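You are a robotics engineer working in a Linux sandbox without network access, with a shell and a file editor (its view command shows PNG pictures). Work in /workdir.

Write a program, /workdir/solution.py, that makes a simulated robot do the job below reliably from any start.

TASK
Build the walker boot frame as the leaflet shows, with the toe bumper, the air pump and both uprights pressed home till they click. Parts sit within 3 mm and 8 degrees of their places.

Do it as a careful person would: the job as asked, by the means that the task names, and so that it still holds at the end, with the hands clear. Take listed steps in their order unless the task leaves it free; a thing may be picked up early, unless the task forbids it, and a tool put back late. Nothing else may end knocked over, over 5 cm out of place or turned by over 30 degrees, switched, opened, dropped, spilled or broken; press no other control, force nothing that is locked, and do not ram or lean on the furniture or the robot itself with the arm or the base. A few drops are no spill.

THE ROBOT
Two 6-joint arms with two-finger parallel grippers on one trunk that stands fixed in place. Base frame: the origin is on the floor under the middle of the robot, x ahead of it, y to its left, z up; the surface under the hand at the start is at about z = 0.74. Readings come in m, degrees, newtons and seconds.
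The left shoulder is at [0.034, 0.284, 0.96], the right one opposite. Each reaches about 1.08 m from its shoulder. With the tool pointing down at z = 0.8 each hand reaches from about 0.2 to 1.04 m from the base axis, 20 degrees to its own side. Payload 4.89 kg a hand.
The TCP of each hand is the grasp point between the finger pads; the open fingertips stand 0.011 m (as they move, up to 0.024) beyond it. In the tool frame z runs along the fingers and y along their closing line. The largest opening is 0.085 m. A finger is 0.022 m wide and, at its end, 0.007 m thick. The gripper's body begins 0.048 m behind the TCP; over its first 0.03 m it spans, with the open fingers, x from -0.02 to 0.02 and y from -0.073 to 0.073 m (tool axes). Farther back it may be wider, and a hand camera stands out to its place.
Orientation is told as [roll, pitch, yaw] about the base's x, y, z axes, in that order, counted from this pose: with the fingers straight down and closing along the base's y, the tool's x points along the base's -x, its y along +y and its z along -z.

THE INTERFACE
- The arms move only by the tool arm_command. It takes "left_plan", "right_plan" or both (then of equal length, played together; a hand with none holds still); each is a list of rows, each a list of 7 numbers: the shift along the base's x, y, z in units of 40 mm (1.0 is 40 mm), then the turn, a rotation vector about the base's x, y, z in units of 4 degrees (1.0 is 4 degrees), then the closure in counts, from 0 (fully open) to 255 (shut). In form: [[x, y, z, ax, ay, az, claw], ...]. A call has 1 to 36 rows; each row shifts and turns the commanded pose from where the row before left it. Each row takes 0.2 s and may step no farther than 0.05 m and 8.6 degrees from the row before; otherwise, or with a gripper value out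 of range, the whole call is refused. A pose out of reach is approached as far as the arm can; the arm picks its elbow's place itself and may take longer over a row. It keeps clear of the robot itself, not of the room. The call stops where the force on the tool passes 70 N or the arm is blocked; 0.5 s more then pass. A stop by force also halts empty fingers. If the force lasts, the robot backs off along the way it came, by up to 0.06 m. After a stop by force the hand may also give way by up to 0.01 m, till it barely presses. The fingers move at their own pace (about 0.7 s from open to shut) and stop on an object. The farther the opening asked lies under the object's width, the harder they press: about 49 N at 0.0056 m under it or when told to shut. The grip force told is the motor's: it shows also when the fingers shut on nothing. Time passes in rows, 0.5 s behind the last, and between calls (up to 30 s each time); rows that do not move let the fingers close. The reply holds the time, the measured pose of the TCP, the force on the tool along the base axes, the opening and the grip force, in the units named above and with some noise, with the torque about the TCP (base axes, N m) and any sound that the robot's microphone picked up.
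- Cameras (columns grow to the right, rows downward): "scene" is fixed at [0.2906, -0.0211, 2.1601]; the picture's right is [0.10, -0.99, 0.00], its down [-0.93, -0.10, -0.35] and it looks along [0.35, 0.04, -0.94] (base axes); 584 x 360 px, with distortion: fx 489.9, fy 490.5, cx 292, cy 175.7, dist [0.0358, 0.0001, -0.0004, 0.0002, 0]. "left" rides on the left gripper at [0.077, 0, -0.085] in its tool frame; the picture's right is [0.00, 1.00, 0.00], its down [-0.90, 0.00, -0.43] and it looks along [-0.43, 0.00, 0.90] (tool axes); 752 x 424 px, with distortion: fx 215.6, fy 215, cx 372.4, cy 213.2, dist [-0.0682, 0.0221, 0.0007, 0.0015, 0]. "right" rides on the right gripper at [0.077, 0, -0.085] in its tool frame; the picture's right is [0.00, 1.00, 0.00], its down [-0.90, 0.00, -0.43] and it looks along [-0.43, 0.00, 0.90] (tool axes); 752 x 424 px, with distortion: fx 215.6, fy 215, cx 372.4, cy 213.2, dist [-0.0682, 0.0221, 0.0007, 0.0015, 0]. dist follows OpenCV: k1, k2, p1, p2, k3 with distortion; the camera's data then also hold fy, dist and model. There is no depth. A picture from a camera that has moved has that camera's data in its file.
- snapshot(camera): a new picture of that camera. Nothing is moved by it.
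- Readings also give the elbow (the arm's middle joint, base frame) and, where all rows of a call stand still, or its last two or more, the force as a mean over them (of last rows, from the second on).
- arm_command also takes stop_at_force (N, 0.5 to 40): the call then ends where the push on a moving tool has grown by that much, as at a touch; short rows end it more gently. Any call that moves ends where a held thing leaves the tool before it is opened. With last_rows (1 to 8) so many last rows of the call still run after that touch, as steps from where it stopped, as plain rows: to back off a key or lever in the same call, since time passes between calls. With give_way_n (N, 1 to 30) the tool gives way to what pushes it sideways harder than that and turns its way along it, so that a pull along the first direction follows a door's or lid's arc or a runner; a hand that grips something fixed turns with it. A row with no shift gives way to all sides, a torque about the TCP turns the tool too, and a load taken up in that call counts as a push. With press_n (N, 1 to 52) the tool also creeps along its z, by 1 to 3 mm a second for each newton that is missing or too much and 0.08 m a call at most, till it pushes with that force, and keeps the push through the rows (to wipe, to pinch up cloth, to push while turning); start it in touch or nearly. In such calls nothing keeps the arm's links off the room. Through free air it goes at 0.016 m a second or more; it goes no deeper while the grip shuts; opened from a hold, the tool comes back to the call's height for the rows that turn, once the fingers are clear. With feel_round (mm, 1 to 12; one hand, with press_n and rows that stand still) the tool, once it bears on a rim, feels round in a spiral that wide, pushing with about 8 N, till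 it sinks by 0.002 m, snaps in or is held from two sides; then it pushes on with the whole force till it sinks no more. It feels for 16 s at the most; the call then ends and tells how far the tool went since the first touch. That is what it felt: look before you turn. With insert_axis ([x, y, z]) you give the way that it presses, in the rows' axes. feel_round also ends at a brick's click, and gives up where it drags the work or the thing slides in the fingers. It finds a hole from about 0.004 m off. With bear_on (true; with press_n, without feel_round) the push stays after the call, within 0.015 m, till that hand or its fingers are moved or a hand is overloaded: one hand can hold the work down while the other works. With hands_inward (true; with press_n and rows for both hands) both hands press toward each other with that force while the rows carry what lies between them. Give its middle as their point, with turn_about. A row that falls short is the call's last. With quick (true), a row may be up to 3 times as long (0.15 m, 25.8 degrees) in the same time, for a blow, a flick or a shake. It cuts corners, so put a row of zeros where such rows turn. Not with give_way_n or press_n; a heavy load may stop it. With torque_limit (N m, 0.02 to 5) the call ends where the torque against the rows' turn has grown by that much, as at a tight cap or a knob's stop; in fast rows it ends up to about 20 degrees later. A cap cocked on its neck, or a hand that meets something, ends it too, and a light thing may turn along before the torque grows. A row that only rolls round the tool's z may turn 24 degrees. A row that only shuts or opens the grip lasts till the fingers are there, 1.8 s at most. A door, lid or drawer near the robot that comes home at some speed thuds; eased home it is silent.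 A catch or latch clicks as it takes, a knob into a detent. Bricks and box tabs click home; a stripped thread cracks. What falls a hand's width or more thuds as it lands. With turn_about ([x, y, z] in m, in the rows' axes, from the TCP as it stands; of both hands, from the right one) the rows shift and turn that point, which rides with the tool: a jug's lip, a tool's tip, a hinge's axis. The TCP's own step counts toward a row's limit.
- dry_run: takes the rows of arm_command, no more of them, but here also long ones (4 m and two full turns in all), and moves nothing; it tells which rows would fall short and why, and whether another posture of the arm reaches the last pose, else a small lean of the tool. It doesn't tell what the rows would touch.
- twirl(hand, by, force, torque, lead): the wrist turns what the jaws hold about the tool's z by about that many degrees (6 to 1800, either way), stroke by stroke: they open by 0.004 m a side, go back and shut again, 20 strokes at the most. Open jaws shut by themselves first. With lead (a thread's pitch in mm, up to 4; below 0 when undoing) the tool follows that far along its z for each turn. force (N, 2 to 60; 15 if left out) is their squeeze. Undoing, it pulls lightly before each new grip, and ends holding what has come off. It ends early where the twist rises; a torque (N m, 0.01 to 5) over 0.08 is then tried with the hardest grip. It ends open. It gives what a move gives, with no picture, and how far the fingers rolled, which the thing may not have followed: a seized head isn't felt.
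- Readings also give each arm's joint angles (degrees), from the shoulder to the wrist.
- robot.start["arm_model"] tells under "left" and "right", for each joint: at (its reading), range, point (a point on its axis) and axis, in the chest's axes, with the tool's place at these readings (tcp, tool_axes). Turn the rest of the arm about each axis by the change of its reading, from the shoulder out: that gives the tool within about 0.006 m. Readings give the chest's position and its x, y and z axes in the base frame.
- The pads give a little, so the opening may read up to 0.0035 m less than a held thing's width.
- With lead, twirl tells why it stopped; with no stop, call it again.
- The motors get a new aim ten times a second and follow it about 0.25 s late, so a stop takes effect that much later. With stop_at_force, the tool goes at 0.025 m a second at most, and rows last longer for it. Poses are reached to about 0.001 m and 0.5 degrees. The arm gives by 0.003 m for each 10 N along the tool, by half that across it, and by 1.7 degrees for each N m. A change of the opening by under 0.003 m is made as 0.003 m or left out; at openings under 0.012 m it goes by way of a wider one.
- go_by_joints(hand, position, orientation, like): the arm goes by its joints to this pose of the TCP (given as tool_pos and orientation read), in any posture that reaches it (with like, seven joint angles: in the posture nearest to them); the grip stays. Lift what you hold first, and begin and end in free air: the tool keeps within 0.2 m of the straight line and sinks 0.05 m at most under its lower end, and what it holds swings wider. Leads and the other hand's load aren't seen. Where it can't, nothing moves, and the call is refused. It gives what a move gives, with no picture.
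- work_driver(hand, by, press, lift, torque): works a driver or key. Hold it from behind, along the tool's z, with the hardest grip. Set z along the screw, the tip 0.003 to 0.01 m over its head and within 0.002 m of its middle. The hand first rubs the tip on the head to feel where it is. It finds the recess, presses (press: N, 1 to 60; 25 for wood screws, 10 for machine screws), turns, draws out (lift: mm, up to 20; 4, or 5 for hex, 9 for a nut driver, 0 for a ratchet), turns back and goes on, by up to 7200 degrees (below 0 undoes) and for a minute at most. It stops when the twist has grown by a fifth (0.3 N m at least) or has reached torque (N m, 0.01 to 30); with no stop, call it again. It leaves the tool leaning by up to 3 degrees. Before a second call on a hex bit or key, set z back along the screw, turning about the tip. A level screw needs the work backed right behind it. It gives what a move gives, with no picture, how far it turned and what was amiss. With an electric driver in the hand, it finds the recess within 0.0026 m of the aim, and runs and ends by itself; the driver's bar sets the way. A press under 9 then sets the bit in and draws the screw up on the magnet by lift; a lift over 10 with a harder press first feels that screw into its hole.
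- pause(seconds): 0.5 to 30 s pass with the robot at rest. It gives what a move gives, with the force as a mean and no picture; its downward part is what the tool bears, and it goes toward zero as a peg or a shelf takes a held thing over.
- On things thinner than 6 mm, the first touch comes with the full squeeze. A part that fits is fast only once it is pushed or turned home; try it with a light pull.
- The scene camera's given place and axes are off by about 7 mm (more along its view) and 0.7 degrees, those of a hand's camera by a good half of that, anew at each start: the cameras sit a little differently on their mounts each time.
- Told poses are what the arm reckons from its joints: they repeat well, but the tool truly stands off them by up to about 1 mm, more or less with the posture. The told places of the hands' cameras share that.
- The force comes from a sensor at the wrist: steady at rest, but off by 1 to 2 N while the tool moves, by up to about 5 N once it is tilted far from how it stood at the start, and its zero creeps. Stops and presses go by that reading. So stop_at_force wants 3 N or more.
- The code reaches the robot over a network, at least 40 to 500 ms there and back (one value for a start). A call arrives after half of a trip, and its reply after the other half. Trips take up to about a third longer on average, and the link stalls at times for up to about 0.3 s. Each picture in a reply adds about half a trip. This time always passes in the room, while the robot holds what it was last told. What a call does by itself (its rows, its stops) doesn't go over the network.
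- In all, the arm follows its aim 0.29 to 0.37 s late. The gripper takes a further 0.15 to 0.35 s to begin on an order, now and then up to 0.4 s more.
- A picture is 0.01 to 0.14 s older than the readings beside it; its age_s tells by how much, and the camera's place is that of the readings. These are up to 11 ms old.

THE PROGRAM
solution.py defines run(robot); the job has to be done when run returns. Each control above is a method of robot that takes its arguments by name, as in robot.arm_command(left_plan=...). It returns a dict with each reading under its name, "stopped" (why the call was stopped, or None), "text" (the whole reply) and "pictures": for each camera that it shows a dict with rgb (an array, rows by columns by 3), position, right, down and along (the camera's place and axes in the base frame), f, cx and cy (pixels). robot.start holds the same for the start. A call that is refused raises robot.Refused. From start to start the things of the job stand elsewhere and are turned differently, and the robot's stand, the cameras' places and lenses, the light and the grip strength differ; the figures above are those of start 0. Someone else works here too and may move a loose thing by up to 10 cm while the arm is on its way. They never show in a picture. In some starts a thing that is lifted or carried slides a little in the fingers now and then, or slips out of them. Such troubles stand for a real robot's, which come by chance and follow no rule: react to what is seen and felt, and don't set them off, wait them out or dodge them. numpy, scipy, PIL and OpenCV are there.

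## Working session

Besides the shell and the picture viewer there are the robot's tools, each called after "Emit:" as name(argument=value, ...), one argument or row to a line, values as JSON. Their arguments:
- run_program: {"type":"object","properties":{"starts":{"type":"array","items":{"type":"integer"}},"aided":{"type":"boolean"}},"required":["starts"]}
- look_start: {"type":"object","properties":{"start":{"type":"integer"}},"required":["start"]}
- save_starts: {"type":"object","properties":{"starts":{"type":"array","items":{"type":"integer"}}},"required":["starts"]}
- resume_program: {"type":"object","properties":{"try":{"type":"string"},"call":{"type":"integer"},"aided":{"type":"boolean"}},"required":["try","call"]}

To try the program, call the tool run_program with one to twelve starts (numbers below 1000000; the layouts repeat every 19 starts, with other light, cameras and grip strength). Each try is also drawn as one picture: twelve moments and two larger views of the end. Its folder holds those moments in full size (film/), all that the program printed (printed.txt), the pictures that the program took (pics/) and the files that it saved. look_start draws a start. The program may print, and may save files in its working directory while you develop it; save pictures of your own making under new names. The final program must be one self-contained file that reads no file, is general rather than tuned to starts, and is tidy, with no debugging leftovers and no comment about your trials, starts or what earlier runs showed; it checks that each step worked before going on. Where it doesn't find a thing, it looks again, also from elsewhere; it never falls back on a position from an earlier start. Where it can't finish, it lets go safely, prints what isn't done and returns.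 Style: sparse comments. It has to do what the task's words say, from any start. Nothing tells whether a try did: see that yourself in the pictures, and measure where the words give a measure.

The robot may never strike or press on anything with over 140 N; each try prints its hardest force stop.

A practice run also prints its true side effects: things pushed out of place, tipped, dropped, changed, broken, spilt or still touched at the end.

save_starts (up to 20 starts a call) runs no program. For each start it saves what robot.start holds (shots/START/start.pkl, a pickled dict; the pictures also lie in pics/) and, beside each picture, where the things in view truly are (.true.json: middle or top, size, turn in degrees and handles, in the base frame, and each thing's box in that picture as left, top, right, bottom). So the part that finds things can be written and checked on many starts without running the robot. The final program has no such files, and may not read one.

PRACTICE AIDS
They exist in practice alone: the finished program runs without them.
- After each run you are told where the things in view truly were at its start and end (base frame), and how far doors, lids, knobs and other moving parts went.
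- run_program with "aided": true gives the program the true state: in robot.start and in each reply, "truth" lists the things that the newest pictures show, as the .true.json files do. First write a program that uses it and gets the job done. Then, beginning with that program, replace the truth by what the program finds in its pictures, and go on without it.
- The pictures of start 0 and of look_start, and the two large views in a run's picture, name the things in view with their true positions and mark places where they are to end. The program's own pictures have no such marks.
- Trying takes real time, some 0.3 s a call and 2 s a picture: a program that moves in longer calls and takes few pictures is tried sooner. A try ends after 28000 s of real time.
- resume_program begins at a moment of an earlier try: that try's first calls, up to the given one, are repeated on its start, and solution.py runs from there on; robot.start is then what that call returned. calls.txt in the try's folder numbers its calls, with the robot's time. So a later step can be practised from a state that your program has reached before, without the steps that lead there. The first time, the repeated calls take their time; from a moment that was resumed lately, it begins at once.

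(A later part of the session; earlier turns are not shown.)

```bash
cd /workdir; ls; wc -l src/*.py solution.py
```

```text
V.pkl
__pycache__
b1.py
b2.py
body.py
build.sh
c1.py
cal0.py
cal1.py
cal2.py
ckpt
d1.py
d2.py
d3.py
dev.py
dev.sh
dist.py
dl.py
dv_survey.py
efit.py
f1.py
f2.py
fv.py
gr.py
harness.py
helpers.py
kin.py
lens0.pkl
lens1.pkl
lg.sh
lib.py
mont.py
off.py
p2.py
pics
plan1.py
r1.py
r2.py
r3.py
r4.py
r5.py
runs
shots
show.py
solution.py
src
src_v1
start0
t1.py
tab.py
tab2.py
v
xlib.py
   114 src/a_geom.py
   173 src/b_shapes.py
   333 src/c_vision.py
   226 src/d_arm.py
   132 src/e_parts.py
   228 src/f_scene.py
   172 src/g_handling.py
   334 src/h_job.py
  1712 solution.py
  3424 total
```

```bash
cd /workdir; cat src/a_geom.py src/b_shapes.py
```

```text
"""Builds the walker boot frame in the leaflet's order. Lengths are in mm, angles in degrees."""
import functools
import itertools

import cv2
import numpy as np
from scipy.spatial.transform import Rotation

TABLE = 740.0
X, Y, Z = np.eye(3)
inv = np.linalg.inv
norm = np.linalg.norm


class Trouble(Exception):
    """A step did not work."""


# ---------------------------------------------------------------- geometry

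def unit(v):
    return v / (norm(v, axis=-1, keepdims=True) + 1e-12)


def frame(axes=np.eye(3), origin=(0, 0, 0)):
    pose = np.eye(4)
    pose[:3, :3], pose[:3, 3] = axes, origin
    return pose


def shift(x=0.0, y=0.0, z=0.0):
    return frame(origin=(x, y, z))


def turn(axis, degrees=1.0):
    return frame(Rotation.from_rotvec(np.multiply(axis, degrees), degrees=True).as_matrix())


def carry(pose, points):
    return np.asarray(points) @ pose[:3, :3].T + pose[:3, 3]


def nudged(pose, by):
    """The pose shifted by by[:3] and turned by by[3:] in its own axes."""
    return pose @ shift(*by[:3]) @ turn(by[3:])


def stride(a, b):
    """Shift and rotation vector from pose a to pose b, in the base's axes."""
    spin = Rotation.from_matrix(b[:3, :3] @ a[:3, :3].T).as_rotvec(degrees=True)
    return np.r_[b[:3, 3] - a[:3, 3], spin]


def stepped(pose, by):
    """The pose shifted by by[:3] and turned by by[3:] in the base's axes."""
    return frame(turn(by[3:])[:3, :3] @ pose[:3, :3], pose[:3, 3] + by[:3])


def apart(a, b):
    by = stride(a, b)
    return norm(by[:3]), norm(by[3:])


def heading(direction):
    return np.degrees(np.arctan2(direction[1], direction[0]))


def hand_pose(at, side, lean=0.0):
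    """Fingers down, the camera toward the heading 'side', the wrist leaning toward the camera."""
    return shift(*at) @ turn(Z, side) @ turn(Y, lean) @ np.diag([1.0, -1.0, -1.0, 1.0])


def approach(tool):
    """The steepest way up from the tool's pose that keeps a part midway between the fingers."""
    return unit(Z - tool[2, 1] * tool[:3, 1])


def box(x, y, z):
    """A box as the matrix that maps the cube from -1 to 1 onto it."""
    ends = np.array([x, y, z], float)
    return frame(np.diag(abs(ends[:, 1] - ends[:, 0]) / 2), ends.mean(1))


def bar(a, b, half, beyond=0.0):
    along = unit(np.subtract(b, a))
    across = unit(np.cross(along, Z if abs(along[2]) < 0.9 else X))
    length = norm(np.subtract(b, a)) / 2 + beyond
    return frame(np.c_[along * length, across * half, np.cross(along, across) * half], np.add(a, b) / 2)


def gap(first, second, most=60.0):
    """A lower bound on the distance between two sets of boxes; below zero where they overlap."""
    spans = [abs(boxes[:, :3, :3]).sum(2) for boxes in (first, second)]
    rough = abs(first[:, None, :3, 3] - second[None, :, :3, 3]) - spans[0][:, None] - spans[1][None]
    i, j = np.nonzero(rough.max(2) < most)
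    if not len(i):
        return most
    a, b = first[i, :3, :3].swapaxes(1, 2), second[j, :3, :3].swapaxes(1, 2)
    axes = unit(np.concatenate([a, b, np.cross(a[:, :, None], b[:, None]).reshape(-1, 9, 3)], 1))
    sizes = abs(axes @ np.concatenate([a, b], 1).swapaxes(1, 2)).sum(2)
    offsets = abs(axes @ (first[i, :3, 3] - second[j, :3, 3])[..., None])[..., 0]
    return min(most, np.where(sizes > 1e-3, offsets - sizes, -np.inf).max(1).min())


def hidden(eye, points, boxes, slack=2.0):
    """Which points lie more than 'slack' behind the surface of a box, seen from the eye."""
    into = inv(boxes)
    start = (into[:, :3, :3] @ eye + into[:, :3, 3])[:, None]
    rays = (points - eye) @ into[:, :3, :3].swapaxes(1, 2) + 1e-12
    low, high = (-1 - start) / rays, (1 - start) / rays
    enter, leave = np.minimum(low, high).max(2), np.maximum(low, high).min(2)
    return ((enter < leave) & (leave > 0) & (enter < 1 - slack / norm(points - eye, axis=1))).any(0)


# ---------------------------------------------------------------- the parts

def mirrored(half):
    """A closed outline from its half on the +y side, given from +x to -x."""
    half = np.array(half, float)
    return np.vstack([half, (half[half[:, 1] > 1e-6] * [1, -1, 1][:half.shape[1]])[::-1]])


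def arc(x, radius, start=0, end=360, count=20):
    angles = np.radians(np.linspace(start, end, count, endpoint=end - start < 360))
    return np.c_[x + radius * np.cos(angles), radius * np.sin(angles)]


def oblong(a, b, cut=0.0, at=(0, 0)):
    half = [(a, b - cut), (a - cut, b), (cut - a, b), (-a, b - cut)] if cut else [(a, b), (-a, b)]
    return mirrored(half) + at


def ring(outline, z):
    return np.c_[outline, np.broadcast_to(z, len(outline))]


def prism(outline, bottom, top):
    return np.array([ring(outline, bottom), ring(outline, top)])


def samples(a, b, first, second, widths, spacing):
    """Points along an edge: place, direction, both faces' normals, both faces' widths."""
    count = max(1, round(norm(b - a) / spacing))
    places = a + (np.arange(count)[:, None] + 0.5) / count * (b - a)
    return np.c_[places, np.tile(np.r_[unit(b - a), first, second, widths], (count, 1))]


def edges(rings, spacing=3.0, foot=True, sides=True):
    """The edges of a solid that is given as stacked outlines."""
    ahead = np.roll(rings, -1, 1)
    rise = np.diff(rings + ahead, axis=0) / 2
    flat = np.ones((1, rings.shape[1], 1))
    normals = np.concatenate([flat * -Z, unit(np.cross((ahead - rings)[:-1], rise)), flat * Z])
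    widths = np.concatenate([flat[..., 0] * 50, norm(rise, axis=2), flat[..., 0] * 50])
    lengths = norm(ahead - rings, axis=2)
    found = []
    for j, i in np.ndindex(rings.shape[:2]):
        if j or foot:
            found.append(samples(rings[j, i], ahead[j, i], *normals[j:j + 2, i], widths[j:j + 2, i], spacing))
        if j and sides:
            found.append(samples(rings[j - 1, i], rings[j, i], *normals[j, [i - 1, i]],
                                 lengths[j, [i - 1, i]], spacing))
    return np.vstack(found)


def marks(outline, z, spacing=3.0, closed=True):
    """Edges that show whenever their face does, such as a hole's rim. At z = 0 that face is the underside."""
    points, face = ring(outline, z), Z if z else -Z
    pairs = list(zip(points, np.roll(points, -1, 0)))
    return np.vstack([samples(a, b, face, face, (0, 0), spacing) for a, b in pairs[:None if closed else -1]])


class Shape:
    """A kind of part: its colour, its solids, the edges it shows and the boxes it fills."""

    def __init__(self, colour, solids, extra=(), lines=None, boxes=None, repeat=360):
        self.colour, self.solids, self.repeat = colour, solids, repeat
        self.edges = np.vstack([*(map(edges, solids) if lines is None else lines), *extra])
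        bounds = [box(*zip(solid.min((0, 1)), solid.max((0, 1)))) for solid in solids]
        self.boxes = np.array(bounds if boxes is None else boxes)
        self.points = np.vstack([solid.reshape(-1, 3) for solid in solids])
        self.middle = (self.points.min(0) + self.points.max(0)) / 2
        self.size = np.ptp(self.points, axis=0)

    def turned(self, axis, degrees):
        return shift(*self.middle) @ turn(axis, degrees) @ shift(*-self.middle)


FLOOR, INSIDE, SOCKET_TOP, SOCKET_FOOT = 30.0, 32.0, 95.0, 45.5
SOCKET_X, SOCKET_Y = -47.0, 61.0
PEG_X, PEG_TOP = -94.85, 68.0
NIPPLE_X, NIPPLE_TOP, BOSS_TOP = -146.85, 72.0, 60.0
TONGUE_X, TONGUE_TOP = 143.1, 42.0


def shell_shape():
    side = [(116, 57.3, 46), (100, 57.9, 47.5), (75, 57.2, 49.8), (45, 55.7, 53), (15, 54.3, 55.9),
            (-15, 52.9, 60.2), (-45, 51.7, 64.2), (-75, 50.1, 68.6)]
    radii = np.array([50.4, 50.9, 51.4, 51.7, 51.9, 52.0])[:, None]
    outer = np.vstack([side, ring(arc(0, 1, 105, 180, 6) * radii - [75, 0], 70.3)])
    inner = outer - np.vstack([np.tile(5.1 * Y, (8, 1)), ring(arc(0, 5.1, 105, 180, 6), 0)])
    rim = np.vstack([mirrored(outer), mirrored(inner)[::-1]])
    wall = prism(rim[:, :2], FLOOR, rim[:, 2])
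    toe = [(163.3, 0), (161.5, 20), (156, 34.5), (147, 45.5), (135, 52.5), (122, 56)]
    sole = prism(mirrored(np.vstack([toe, outer[:, :2]])), 8, FLOOR)
    sockets = [prism(oblong(29, 9.4, 2.5, (SOCKET_X, y)), 0, SOCKET_TOP) for y in (-SOCKET_Y, SOCKET_Y)]
    boss = prism(arc(-143.9, 19.8), 20, BOSS_TOP)
    pins = [prism(arc(x, 3), 34, 62) for x in (PEG_X, PEG_X + 30)] + [prism(arc(NIPPLE_X, 3.9), 61, 68)]
    lines = [edges(wall, 4, False, False), marks(arc(-143.9, 19.8, 50, 310, 20), BOSS_TOP, closed=False),
             marks(np.vstack([np.array(toe[:0:-1]) * [1, -1], toe]), FLOOR, 4, False)]
    lines += [pin[abs(pin[:, 5]) > 0.9] for pin in map(edges, pins)]
    boxes = [box((-124, 150), (-50, 50), (0, FLOOR - 1)), box((-163, -127), (-18, 18), (20, BOSS_TOP - 1)),
             box((-127, -123), (-20, 20), (FLOOR, 69))]
    for s in (-1, 1):
        lines += [marks(oblong(22.6, 3.65, 0, (SOCKET_X, s * SOCKET_Y)), SOCKET_TOP),
                  marks(oblong(29, 9.4, 2.5, (SOCKET_X, s * SOCKET_Y)), SOCKET_TOP)]
        boxes += [box((-75.5, -18.5), (s * 52, s * 70), (0, SOCKET_TOP - 0.5)),
                  box((-18, 50), (s * 49, s * 54), (FLOOR, 52)), box((50, 116), (s * 52, s * 57), (FLOOR, 46)),
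                  box((-108, -76), (s * 42, s * 47), (FLOOR, 68)), box((-121, -108), (s * 20, s * 38), (FLOOR, 68))]
    return Shape("grey", [sole, wall, boss, *sockets], lines=lines, boxes=boxes)


def peg_holes(top):
    return [marks(arc(x, 3.5, count=12), z) for x in (0, 30) for z in (0, top)]


def insole_shape():
    half = [(221.5, 0), (220.2, 17), (211.9, 34), (194, 43.4), (170, 46), (146, 41.9), (104, 29.3), (80, 28.6),
            (50, 33.7), *arc(16.1, 35.7, 90, 180, 8)]
    spans = [((-17, 60), 33), ((60, 125), 29), ((125, 219), 43)]
    return Shape("navy", [prism(mirrored(half), 0, 8)], peg_holes(8),
                 boxes=[box(x, (-y, y), (0, 8)) for x, y in spans])


def wedge_shape(colour, end):
    half = [(end, 29, 1.5), (end - 26, 29, 9), *ring(arc(11.3, 29, 90, 180, 8), 9)]
    top = mirrored(half)
    return Shape(colour, [prism(top[:, :2], 0, top[:, 2])], peg_holes(9))


def upright_shape():
    half = [(215, 12.6), (211, 15.8), (150, 15.8), (150, 18.8), (85, 18.8), (85, 21.8), (4, 21.8), (0, 18.6)]
    spans = [((0, 85), 22), ((85, 150), 19), ((150, 215), 16)]
    return Shape("grey", [prism(mirrored(half), -2.8, 2.8)], boxes=[box(x, (-y, y), (-3, 3)) for x, y in spans])


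def guide_shape(colour, length, slot):
    body = prism(oblong(length / 2 - 0.4, 7.8, 1.9), 0, 28)
    return Shape(colour, [body], [marks(oblong(slot / 2, 3.6), z) for z in (0, 28)], repeat=180)


def tip_shape():
    profile = [(0, 0), (0, 22), (0.3, 23), (1, 23.7), (2, 24)]
    rings = [ring(oblong(21.85 - inset, 7.8 - inset, 2.6), z) for inset, z in profile]
    return Shape("white", [np.array(rings)], [marks(oblong(16.5, 3.5), 0)], repeat=180)


def bumper_shape():
    outline = mirrored([(16, 0), (14.3, 19.5), (8.5, 33.5), (-0.8, 44), (-15.5, 46.6)])
    rings = [ring(outline, 0), ring(outline, 22), ring(outline * [0.96, 0.985], 34), ring(outline * [0.88, 0.96], 36)]
    return Shape("black", [np.array(rings)], [marks(oblong(3, 14.5, 0, (-3.5, 0)), 0)],
                 boxes=[box((-15.5, 15), (-25, 25), (0, 36)), box((-15.5, 5), (-46, 46), (0, 36))])


def pump_shape():
    slopes = np.radians(np.linspace(-25, 80, 8))
    profile = [(15.1, 0), *zip(18.6 * np.cos(slopes), 21.2 + 13.2 * np.sin(slopes))]
    solid = np.array([ring(arc(0, radius, count=24), z) for radius, z in profile])
    lines = edges(solid)
    return Shape("teal", [solid], [marks(arc(0, 4.3, count=12), 0)], [lines[(lines[:, 2] < 0.1) | (lines[:, 2] > 16)]],
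                 boxes=[box((-15, 15), (-15, 15), (0, 33.5))], repeat=1)


def board_shape():
    ribs = [box((x - 6, x + 6), (-53, 53), (8, 17.5)) for x in (-200, -100, 75, 186)]
    return Shape("brown navy grey", [prism(oblong(265, 56), 0, 8)], boxes=[box((-265, 265), (-56, 56), (0, 8)), *ribs],
                 repeat=180)


def leaflet_shape():
    """Known by the foot of its leaning face."""
    foot = np.array([ring(oblong(210, 15), 0), ring(oblong(210, 1, 0, (0, 15)), 50)])
    card = shift(0, -15) @ turn(X, -30) @ box((-210, 210), (0, 60), (0, 306))
    lines = edges(foot, 6)
    return Shape("white", [foot], lines=[lines[(lines[:, 1] < -14.9) | (abs(lines[:, 5]) > 0.5)]], boxes=[card])
```

```bash
cd /workdir; cat src/c_vision.py
```

```text
# ---------------------------------------------------------------- seeing

MOUNT = shift(77, 0, -84.5) @ turn(Y, -25.5) @ turn(Z, 90)
WORKTOP = np.array([[610, -560], [1140, 620]])

# Against the table's colour: log red/green, log blue/green, tolerance, least and most log brightness.
COLOURS = {
    "green": (-0.81, -0.37, 0.35, -3, 3), "yellow": (0.09, -0.95, 0.40, -3, 3), "red": (0.89, 0.10, 0.40, -3, 3),
    "teal": (-0.85, 0.18, 0.35, -3, 3), "navy": (-0.23, 0.62, 0.20, -3, -0.3), "blue": (-0.52, 0.68, 0.28, -3, 3),
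    "brown": (0.15, -0.19, 0.13, -3, 3), "grey": (-0.09, 0.19, 0.13, -1.1, 3), "white": (-0.08, 0.14, 0.10, -0.15, 3),
    "black": (-0.06, 0.16, 0.22, -5, -0.72),
}


def viewpoint(target, distance, side, lean):
    """The tool's pose from which its camera sees the target clear of the fingers."""
    pose = hand_pose((0, 0, 0), side, lean)
    sight = carry(pose @ MOUNT, distance * unit(np.array([0, -0.2, 1])))
    return shift(*(target - sight)) @ pose


class Lens:
    """A camera's departures from its data (mount, focal length, centre, distortion) and its colour cast."""
    SPREAD = np.array([5, 5, 5, 0.5, 0.5, 0.5, 0.003, 0.7, 0.7, 0.003])

    def __init__(self):
        self.errors = np.zeros(10)
        self.tints = []


class View:
    """A hand camera's picture with the geometry that goes with it."""

    def __init__(self, picture, lens, fingers):
        self.picture, self.lens = picture, lens
        self.rgb = cv2.GaussianBlur(picture["rgb"].astype(np.float32), (0, 0), 0.6)
        axes = Rotation.from_matrix(np.transpose([picture[key] for key in ("right", "down", "along")]))
        self.told = frame(axes.as_matrix(), np.multiply(picture["position"], 1000))
        self.tool = self.told @ inv(MOUNT)
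        self.fingers = self.tool @ fingers
        self.tones = self.table_tones()

    @property
    def eye(self):
        return carry(self.told, self.lens.errors[:3])

    def project(self, points, errors=None):
        errors = self.lens.errors if errors is None else errors
        local = carry(inv(nudged(self.told, errors[:6])), points)
        x, y = (local[..., i] / np.maximum(local[..., 2], 1e-3) for i in (0, 1))
        k1, k2, p1, p2, _ = self.picture["dist"]
        r = x * x + y * y
        gain = 1 + r * (k1 + errors[9] + r * k2)
        flat = np.stack([x * gain + 2 * p1 * x * y + p2 * (r + 2 * x * x),
                         y * gain + 2 * p2 * x * y + p1 * (r + 2 * y * y)], -1)
        focal = np.array([self.picture["f"], self.picture["fy"]]) * (1 + errors[6])
        centre = np.array([self.picture["cx"], self.picture["cy"]]) - 0.5
        return np.clip(flat * focal + centre + errors[7:9], -1e4, 1e4)

    def inside(self, pixels, margin):
        return ((pixels > margin) & (pixels < np.subtract(self.rgb.shape[1::-1], 1 + margin))).all(-1)

    def open_to(self, points, blockers=(), slack=2.0):
        """Which points the camera has a free sight of."""
        free = self.inside(self.project(points), 2)
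        boxes = np.concatenate([self.fingers, np.reshape(blockers, (-1, 4, 4))])
        free[free] = ~hidden(self.eye, points[free], boxes, slack)
        return free

    def table_tones(self):
        """Each pixel's two hue figures and its brightness, counted from those of the table."""
        logs = np.log(self.rgb + 8)
        tones = np.dstack([logs[..., 0] - logs[..., 1], logs[..., 2] - logs[..., 1], logs.mean(2)])
        points = grid(WORKTOP + [[20, 80], [-40, -60]], 10, TABLE).reshape(-1, 3)
        column, row = self.project(points[self.open_to(points)]).astype(int).T
        seen = tones[row, column]
        if len(seen) > 1500 or not self.lens.tints:
            counts, *bins = np.histogram2d(*seen[:, :2].T, 80, [[-0.4, 0.4], [-0.6, 0.2]])
            peak = np.unravel_index(cv2.GaussianBlur(counts, (0, 0), 1.5).argmax(), counts.shape)
            self.lens.tints.append([bins[i][peak[i]] + 0.005 for i in (0, 1)])
        tint = np.median(self.lens.tints[-9:], 0)
        table = seen[norm(seen[:, :2] - tint, axis=1) < 0.06, 2]
        return tones - np.float32([*tint, np.median(table) if len(table) > 20 else 5.0])

    def likeness(self, shape, points):
        """From -1 where the picture is unlike the shape's colours at these points to 1 where it is like them."""
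        tones = cv2.remap(self.tones, np.float32(self.project(points)), None, cv2.INTER_LINEAR)
        best = -1
        for red, blue, tolerance, least, most in map(COLOURS.get, shape.colour.split()):
            hue = 3 * (1 - np.hypot(tones[..., 0] - red, tones[..., 1] - blue) / tolerance)
            light = 8 * np.minimum(tones[..., 2] - least, most - tones[..., 2])
            best = np.clip(np.minimum(hue, light), best, 1)
        return best

    def tinge(self, shape, pose, blockers):
        """How well the colour within the shape's outline suits it."""
        points = carry(pose, 0.75 * shape.edges[:, :3] + 0.25 * shape.middle)
        points = points[self.open_to(points, blockers)]
        return self.likeness(shape, points[None]).mean() if len(points) else 0.0


def grid(corners, cell, z):
    xs, ys = (np.arange(corners[0][i], corners[1][i], cell) for i in (0, 1))
    return np.stack(np.meshgrid(xs, ys, [z], indexing="ij"), -1)[:, :, 0]


def trace(view, shape, pose, blockers, reach):
    """The shape's visible edge points, the picture's edges near them, their normals and their weights."""
    points, axes = carry(pose, shape.edges[:, :3]), pose[:3, :3]
    first, second, widths = shape.edges[:, 6:9], shape.edges[:, 9:12], shape.edges[:, 12:]
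    sight = view.eye - points
    scale = view.picture["f"] / norm(sight, axis=1)
    facing = np.stack([(side @ axes.T * unit(sight)).sum(1) for side in (first, second)], 1)
    crease = ((first * second).sum(1) < 0.6) & ((facing * widths).min(1) * scale > 3)
    shown = np.where(widths[:, 0] > 0, (facing.prod(1) <= 0) | crease, facing[:, 0] > 0.25)
    pixels = view.project(points)
    along = view.project(points + 0.1 * shape.edges[:, 3:6] @ axes.T) - pixels
    shown &= view.inside(pixels, reach + 4) & (norm(along, axis=1) > 0.03 * scale)
    own = pose @ shape.boxes if len(shape.solids) > 1 else np.empty((0, 4, 4))
    shown[shown] = view.open_to(points[shown], np.concatenate([blockers, own]))
    points, pixels, along = points[shown], pixels[shown], unit(along[shown])
    across = along[:, ::-1] * [1, -1]
    if not len(points):
        return points, pixels, across, np.zeros(0)
    offsets = np.arange(-reach - 1.5, reach + 1.6, 0.5)
    lines = pixels[:, None] + across[:, None] * offsets[:, None]
    profile = np.mean([cv2.remap(view.rgb, np.float32(lines + k * along[:, None]), None, cv2.INTER_CUBIC)
                       for k in (-1, 0, 1)], 0)
    slope, offsets = norm(profile[:, 2:] - profile[:, :-2], axis=2), offsets[2:-2]
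    before, here, after = slope[:, :-2], slope[:, 1:-1], slope[:, 2:]
    merit = ((here > before) & (here >= after)) * np.sqrt(here) * np.exp(-0.8 * (offsets / reach) ** 2)
    best = np.arange(len(points)), merit.argmax(1)
    before, here, after = before[best], here[best], after[best]
    found = offsets[best[1]] + np.clip(0.25 * (before - after) / np.minimum(before - 2 * here + after, -1e-6), -1, 1)
    weights = (merit[best] > 0) * here ** 2 / (here ** 2 + 36)
    return points, pixels + across * found[:, None], across, weights


class Fit:
    """A shape's pose, free to move about a pivot by about 'spread', and how well the pictures bear it out.

    A seventh figure in 'spread' lets the shape's width along the pivot's y depart from 'squash'."""

    def __init__(self, shape, pose, spread, blockers, pivot=None, squash=1.0):
        self.shape, self.first, self.blockers, self.squash = shape, pose, blockers, squash
        self.spread = np.r_[spread, 1e-6][:7]
        self.pivot = shift(*carry(pose, shape.middle)) if pivot is None else pivot
        self.change = np.zeros(7)
        self.support = self.latest = 0.0
        self.seen = 0

    def drawn(self, change):
        narrowing = np.diag([1, self.squash + change[6], 1, 1])
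        return nudged(self.pivot, change[:6]) @ narrowing @ inv(self.pivot) @ self.first

    @property
    def pose(self):
        return nudged(self.pivot, self.change[:6]) @ inv(self.pivot) @ self.first


def adjust(fit, views, reaches=(5, 3, 1.5, 1.5), lens=None, guesses=None):
    """Moves the shape onto the edges in the views; given a lens, corrects that as well.

    'guesses' holds a pose for each view, by which the first round finds its edges."""
    spread = np.concatenate([fit.spread] + [Lens.SPREAD] * bool(lens))
    for reach in reaches:
        traces = []
        for view in views:
            pose = guesses[view] if guesses else fit.drawn(fit.change)
            points, *rest = trace(view, fit.shape, pose, fit.blockers, reach)
            traces.append((view, carry(inv(pose), points), *rest))
        widest, guesses = 20 if guesses else reach / 2, None

        def misses(values):
            drawn, errors = fit.drawn(values), values[7:] if lens else None
            return np.concatenate([((view.project(carry(drawn, points), errors) - pixels) * across).sum(1)
                                   for view, points, pixels, across, _ in traces])

        values = np.concatenate([fit.change] + ([lens.errors] if lens else []))
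        weights = np.concatenate([entry[-1] for entry in traces])
        miss = misses(values)
        slopes = np.array([misses(values + 0.01 * step) - miss for step in np.diag(spread)]).T * 100
        step = np.zeros(len(values))
        for width in np.geomspace(widest, max(0.3, reach / 6), 6):
            trust = 6 * weights / (1 + ((miss + slopes @ step) / width) ** 2)
            normal = slopes.T * trust @ slopes + np.eye(len(values))
            step = -np.linalg.solve(normal, slopes.T * trust @ miss + values / spread)
        values = values + step * spread
        fit.change, fit.seen = values[:7], len(weights)
        borne, count = weights * (abs(miss + slopes @ step) < 0.8), len(traces[-1][-1])
        fit.support, fit.latest = borne.sum() / max(fit.seen, 1), borne[fit.seen - count:].sum() / max(count, 1)
        if lens:
            lens.errors = values[7:]
    return fit


SLIDING = (3, 0.1, 3, 0.1, 5, 0.1, 0.01)
SLIDES = [(x, 0, z, 0, pitch, 0) for x, z, pitch in np.vstack([np.zeros(3), np.diag([4, 4, 7]), -np.diag([4, 4, 7])])]


def follow(fit, view):
    """Fits a held part. A slide between the pads is taken only where it suits the picture clearly better."""
    best, pivot = adjust(fit, [view]), fit.pivot
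    for _ in range(5):
        starts = [nudged(pivot, slide) @ inv(pivot) @ best.pose for slide in SLIDES]
        better = max((adjust(Fit(fit.shape, start, SLIDING, fit.blockers, pivot, fit.squash), [view], (5, 3, 1.5))
                      for start in starts), key=lambda entry: entry.support)
        if better.support < best.support + 0.03:
            break
        best = better
    return best if best.support > max(0.55, fit.support + 0.1) else fit


def stencil(view, shape, pose, centre, cell, radius):
    """The shape as seen on a level plane round 'centre': positive within its outline, negative just outside."""
    mask = np.zeros((2 * radius + 1,) * 2, np.uint8)
    for solid in shape.solids:
        rays = carry(pose, solid) - view.eye
        flat = view.eye[:2] + rays[..., :2] * (centre[2] - view.eye[2]) / np.minimum(rays[..., 2:], -1)
        cells = np.int32(((flat - centre[:2]) / cell + radius)[..., ::-1] * 16)
        walls = np.stack([cells[:-1], np.roll(cells[:-1], 1, 1), np.roll(cells[1:], 1, 1), cells[1:]], 2)
        for face in (cells[0], cells[-1], *walls.reshape(-1, 4, 2)):
            cv2.fillPoly(mask, [face], 1, shift=4)
    border = cv2.dilate(mask, cv2.getStructuringElement(cv2.MORPH_ELLIPSE, (7, 7))) - mask
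    inner = mask * 2.0 - cv2.erode(mask, np.ones((7, 7)))
    return np.float32(inner / max(inner.sum(), 1) - border / max(border.sum(), 1)) / 2


def spot(view, shape, rest, blockers, corners, count=3):
    """Likely poses, with their scores, of a shape that lies as in 'rest' but for its place and heading."""
    level = carry(rest, shape.middle)[2]
    length, width = np.sort(np.ptp(carry(rest, shape.points), axis=0)[:2])[::-1]
    cell = np.clip(length / 70, 1.2, 6)
    radius = int((0.55 * length + 1.2 * np.ptp(carry(rest, shape.points)[:, 2])) / cell) + 5
    corners = np.clip(np.clip(corners, *WORKTOP), view.eye[:2] - 420, view.eye[:2] + 420)
    points = grid(corners + np.array([[-1], [1]]) * radius * cell, cell, level)
    rough = points[::3, ::3]
    free = view.open_to(rough.reshape(-1, 3), blockers).reshape(rough.shape[:2])
    evidence = view.likeness(shape, points)
    evidence *= cv2.resize(np.float32(free), evidence.shape[::-1])
    near, wide = (cv2.GaussianBlur(evidence, (0, 0), share * width / cell) for share in (0.3, 0.9))
    peaks = np.where(near > -0.2, near - 0.7 * wide, 0)[radius:-radius, radius:-radius]

    def best_near(at, yaws, slack):
        low = np.maximum(np.subtract(at, slack), radius)
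        high = np.minimum(np.add(at, slack + 1), np.subtract(evidence.shape, radius))
        window = evidence[low[0] - radius:high[0] + radius, low[1] - radius:high[1] + radius]
        results = []
        for yaw in yaws:
            kernel = stencil(view, shape, lying(points[at], yaw), points[at], cell, radius)
            scores = cv2.matchTemplate(window, kernel, cv2.TM_CCORR)
            results.append((scores.max(), tuple(low + np.unravel_index(scores.argmax(), scores.shape)), yaw))
        return max(results)

    def lying(place, yaw):
        return shift(*place) @ turn(Z, yaw) @ shift(*-carry(rest, shape.middle)) @ rest

    found = []
    pitch = np.degrees(8 * cell / length)
    for _ in range(count):
        if not peaks.size or peaks.max() < 0.15:
            break
        peak = np.unravel_index(peaks.argmax(), peaks.shape)
        cv2.circle(peaks, (int(peak[1]), int(peak[0])), int(0.6 * length / cell), 0, -1)
        yaws = np.arange(0, shape.repeat, pitch)
        _, at, yaw = best_near(tuple(np.add(peak, radius)), yaws, int(0.45 * length / cell))
        for around in (yaw, yaw + 180)[:1 + (shape.repeat > 180)]:
            fine = around + np.linspace(-1.5, 1.5, 13) * pitch if len(yaws) > 1 else yaws
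            score, place, exact = best_near(at, fine, 8)
            found.append((score, lying(points[place], exact)))
    return sorted(found, key=lambda entry: -entry[0])


class Shadow:
    """A view cast onto the table round a place: above zero where it shows the shape's colour, zero where unsure."""

    def __init__(self, view, shape, known, place, half, cell):
        self.eye, self.shape, self.corner, self.cell = view.eye, shape, place[:2] - half, cell
        self.points = grid([self.corner, place[:2] + half], cell, TABLE)
        rough = self.points[::2, ::2]
        free = view.open_to(rough.reshape(-1, 3), known).reshape(rough.shape[:2])
        free &= ((rough[..., :2] > WORKTOP[0] - 15) & (rough[..., :2] < WORKTOP[1] + 90)).all(2)
        self.map = view.likeness(shape, self.points)
        self.map *= cv2.resize(np.float32(free), self.map.shape[::-1])
        width = np.sort(shape.size)[1] / cell
        near, wide = (cv2.GaussianBlur(np.maximum(self.map, 0), (0, 0), share * width) for share in (0.25, 1.0))
        self.blots = near - wide

    def cells(self, points):
        rays = points - self.eye
        flat = self.eye[:2] + rays[:, :2] * (TABLE - self.eye[2]) / np.minimum(rays[:, 2:], -1)
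        return np.float32((flat - self.corner) / self.cell)[:, ::-1]

    def peaks(self, count):
        """The places on the table behind the likeliest patches of colour."""
        blots = self.blots.copy()
        for _ in range(count):
            row, column = map(int, np.unravel_index(blots.argmax(), blots.shape))
            if blots[row, column] > 0.2:
                yield self.points[row, column]
            cv2.circle(blots, (column, row), int(0.7 * self.shape.size.max() / self.cell), 0, -1)

    def overlap(self, pose):
        mask = np.zeros(self.map.shape, np.uint8)
        outline = cv2.convexHull(self.cells(carry(pose, self.shape.points)))
        cv2.fillConvexPoly(mask, np.int32(np.clip(outline, -2000, 2000) * 16), 1, shift=4)
        return cv2.mean(self.map, mask)[0] * cv2.countNonZero(mask)


def outlined(shape, shadows, eye, place):
    """Poses, on the line from the eye to the place, whose outlines best cover the colour in all the shadows."""
    def cover(pose):
        return sum(shadow.overlap(pose) for shadow in shadows)

    def climb(pose):
        best = cover(pose)
        for size in (8, 8, 8, 4, 4, 4, 2, 2, 1, 1):
            for by in size * np.vstack([np.eye(6), -np.eye(6)]) * [1, 1, 1, 2, 2, 2]:
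                moved = stepped(pose @ shift(*shape.middle), by) @ shift(*-shape.middle)
                if cover(moved) > best:
                    pose, best = moved, cover(moved)
        return best, pose

    line = place + np.arange(2, 250, 3)[:, None] * (eye - place) / (eye[2] - place[2])
    agreement = sum(cv2.remap(shadow.blots, shadow.cells(line)[None], None, cv2.INTER_LINEAR) for shadow in shadows)
    centre = shift(*line[agreement.argmax()])
    starts = []
    for side in (np.eye(4), turn(X, 90), turn(Y, 90)):
        poses = [centre @ turn(Z, yaw) @ side @ shift(*-shape.middle) for yaw in range(0, 360, 12)]
        starts += [max(poses[first:first + 15], key=cover) for first in (0, 15)]
    return [pose for _, pose in sorted(map(climb, starts), key=lambda entry: -entry[0])[:4]]
```

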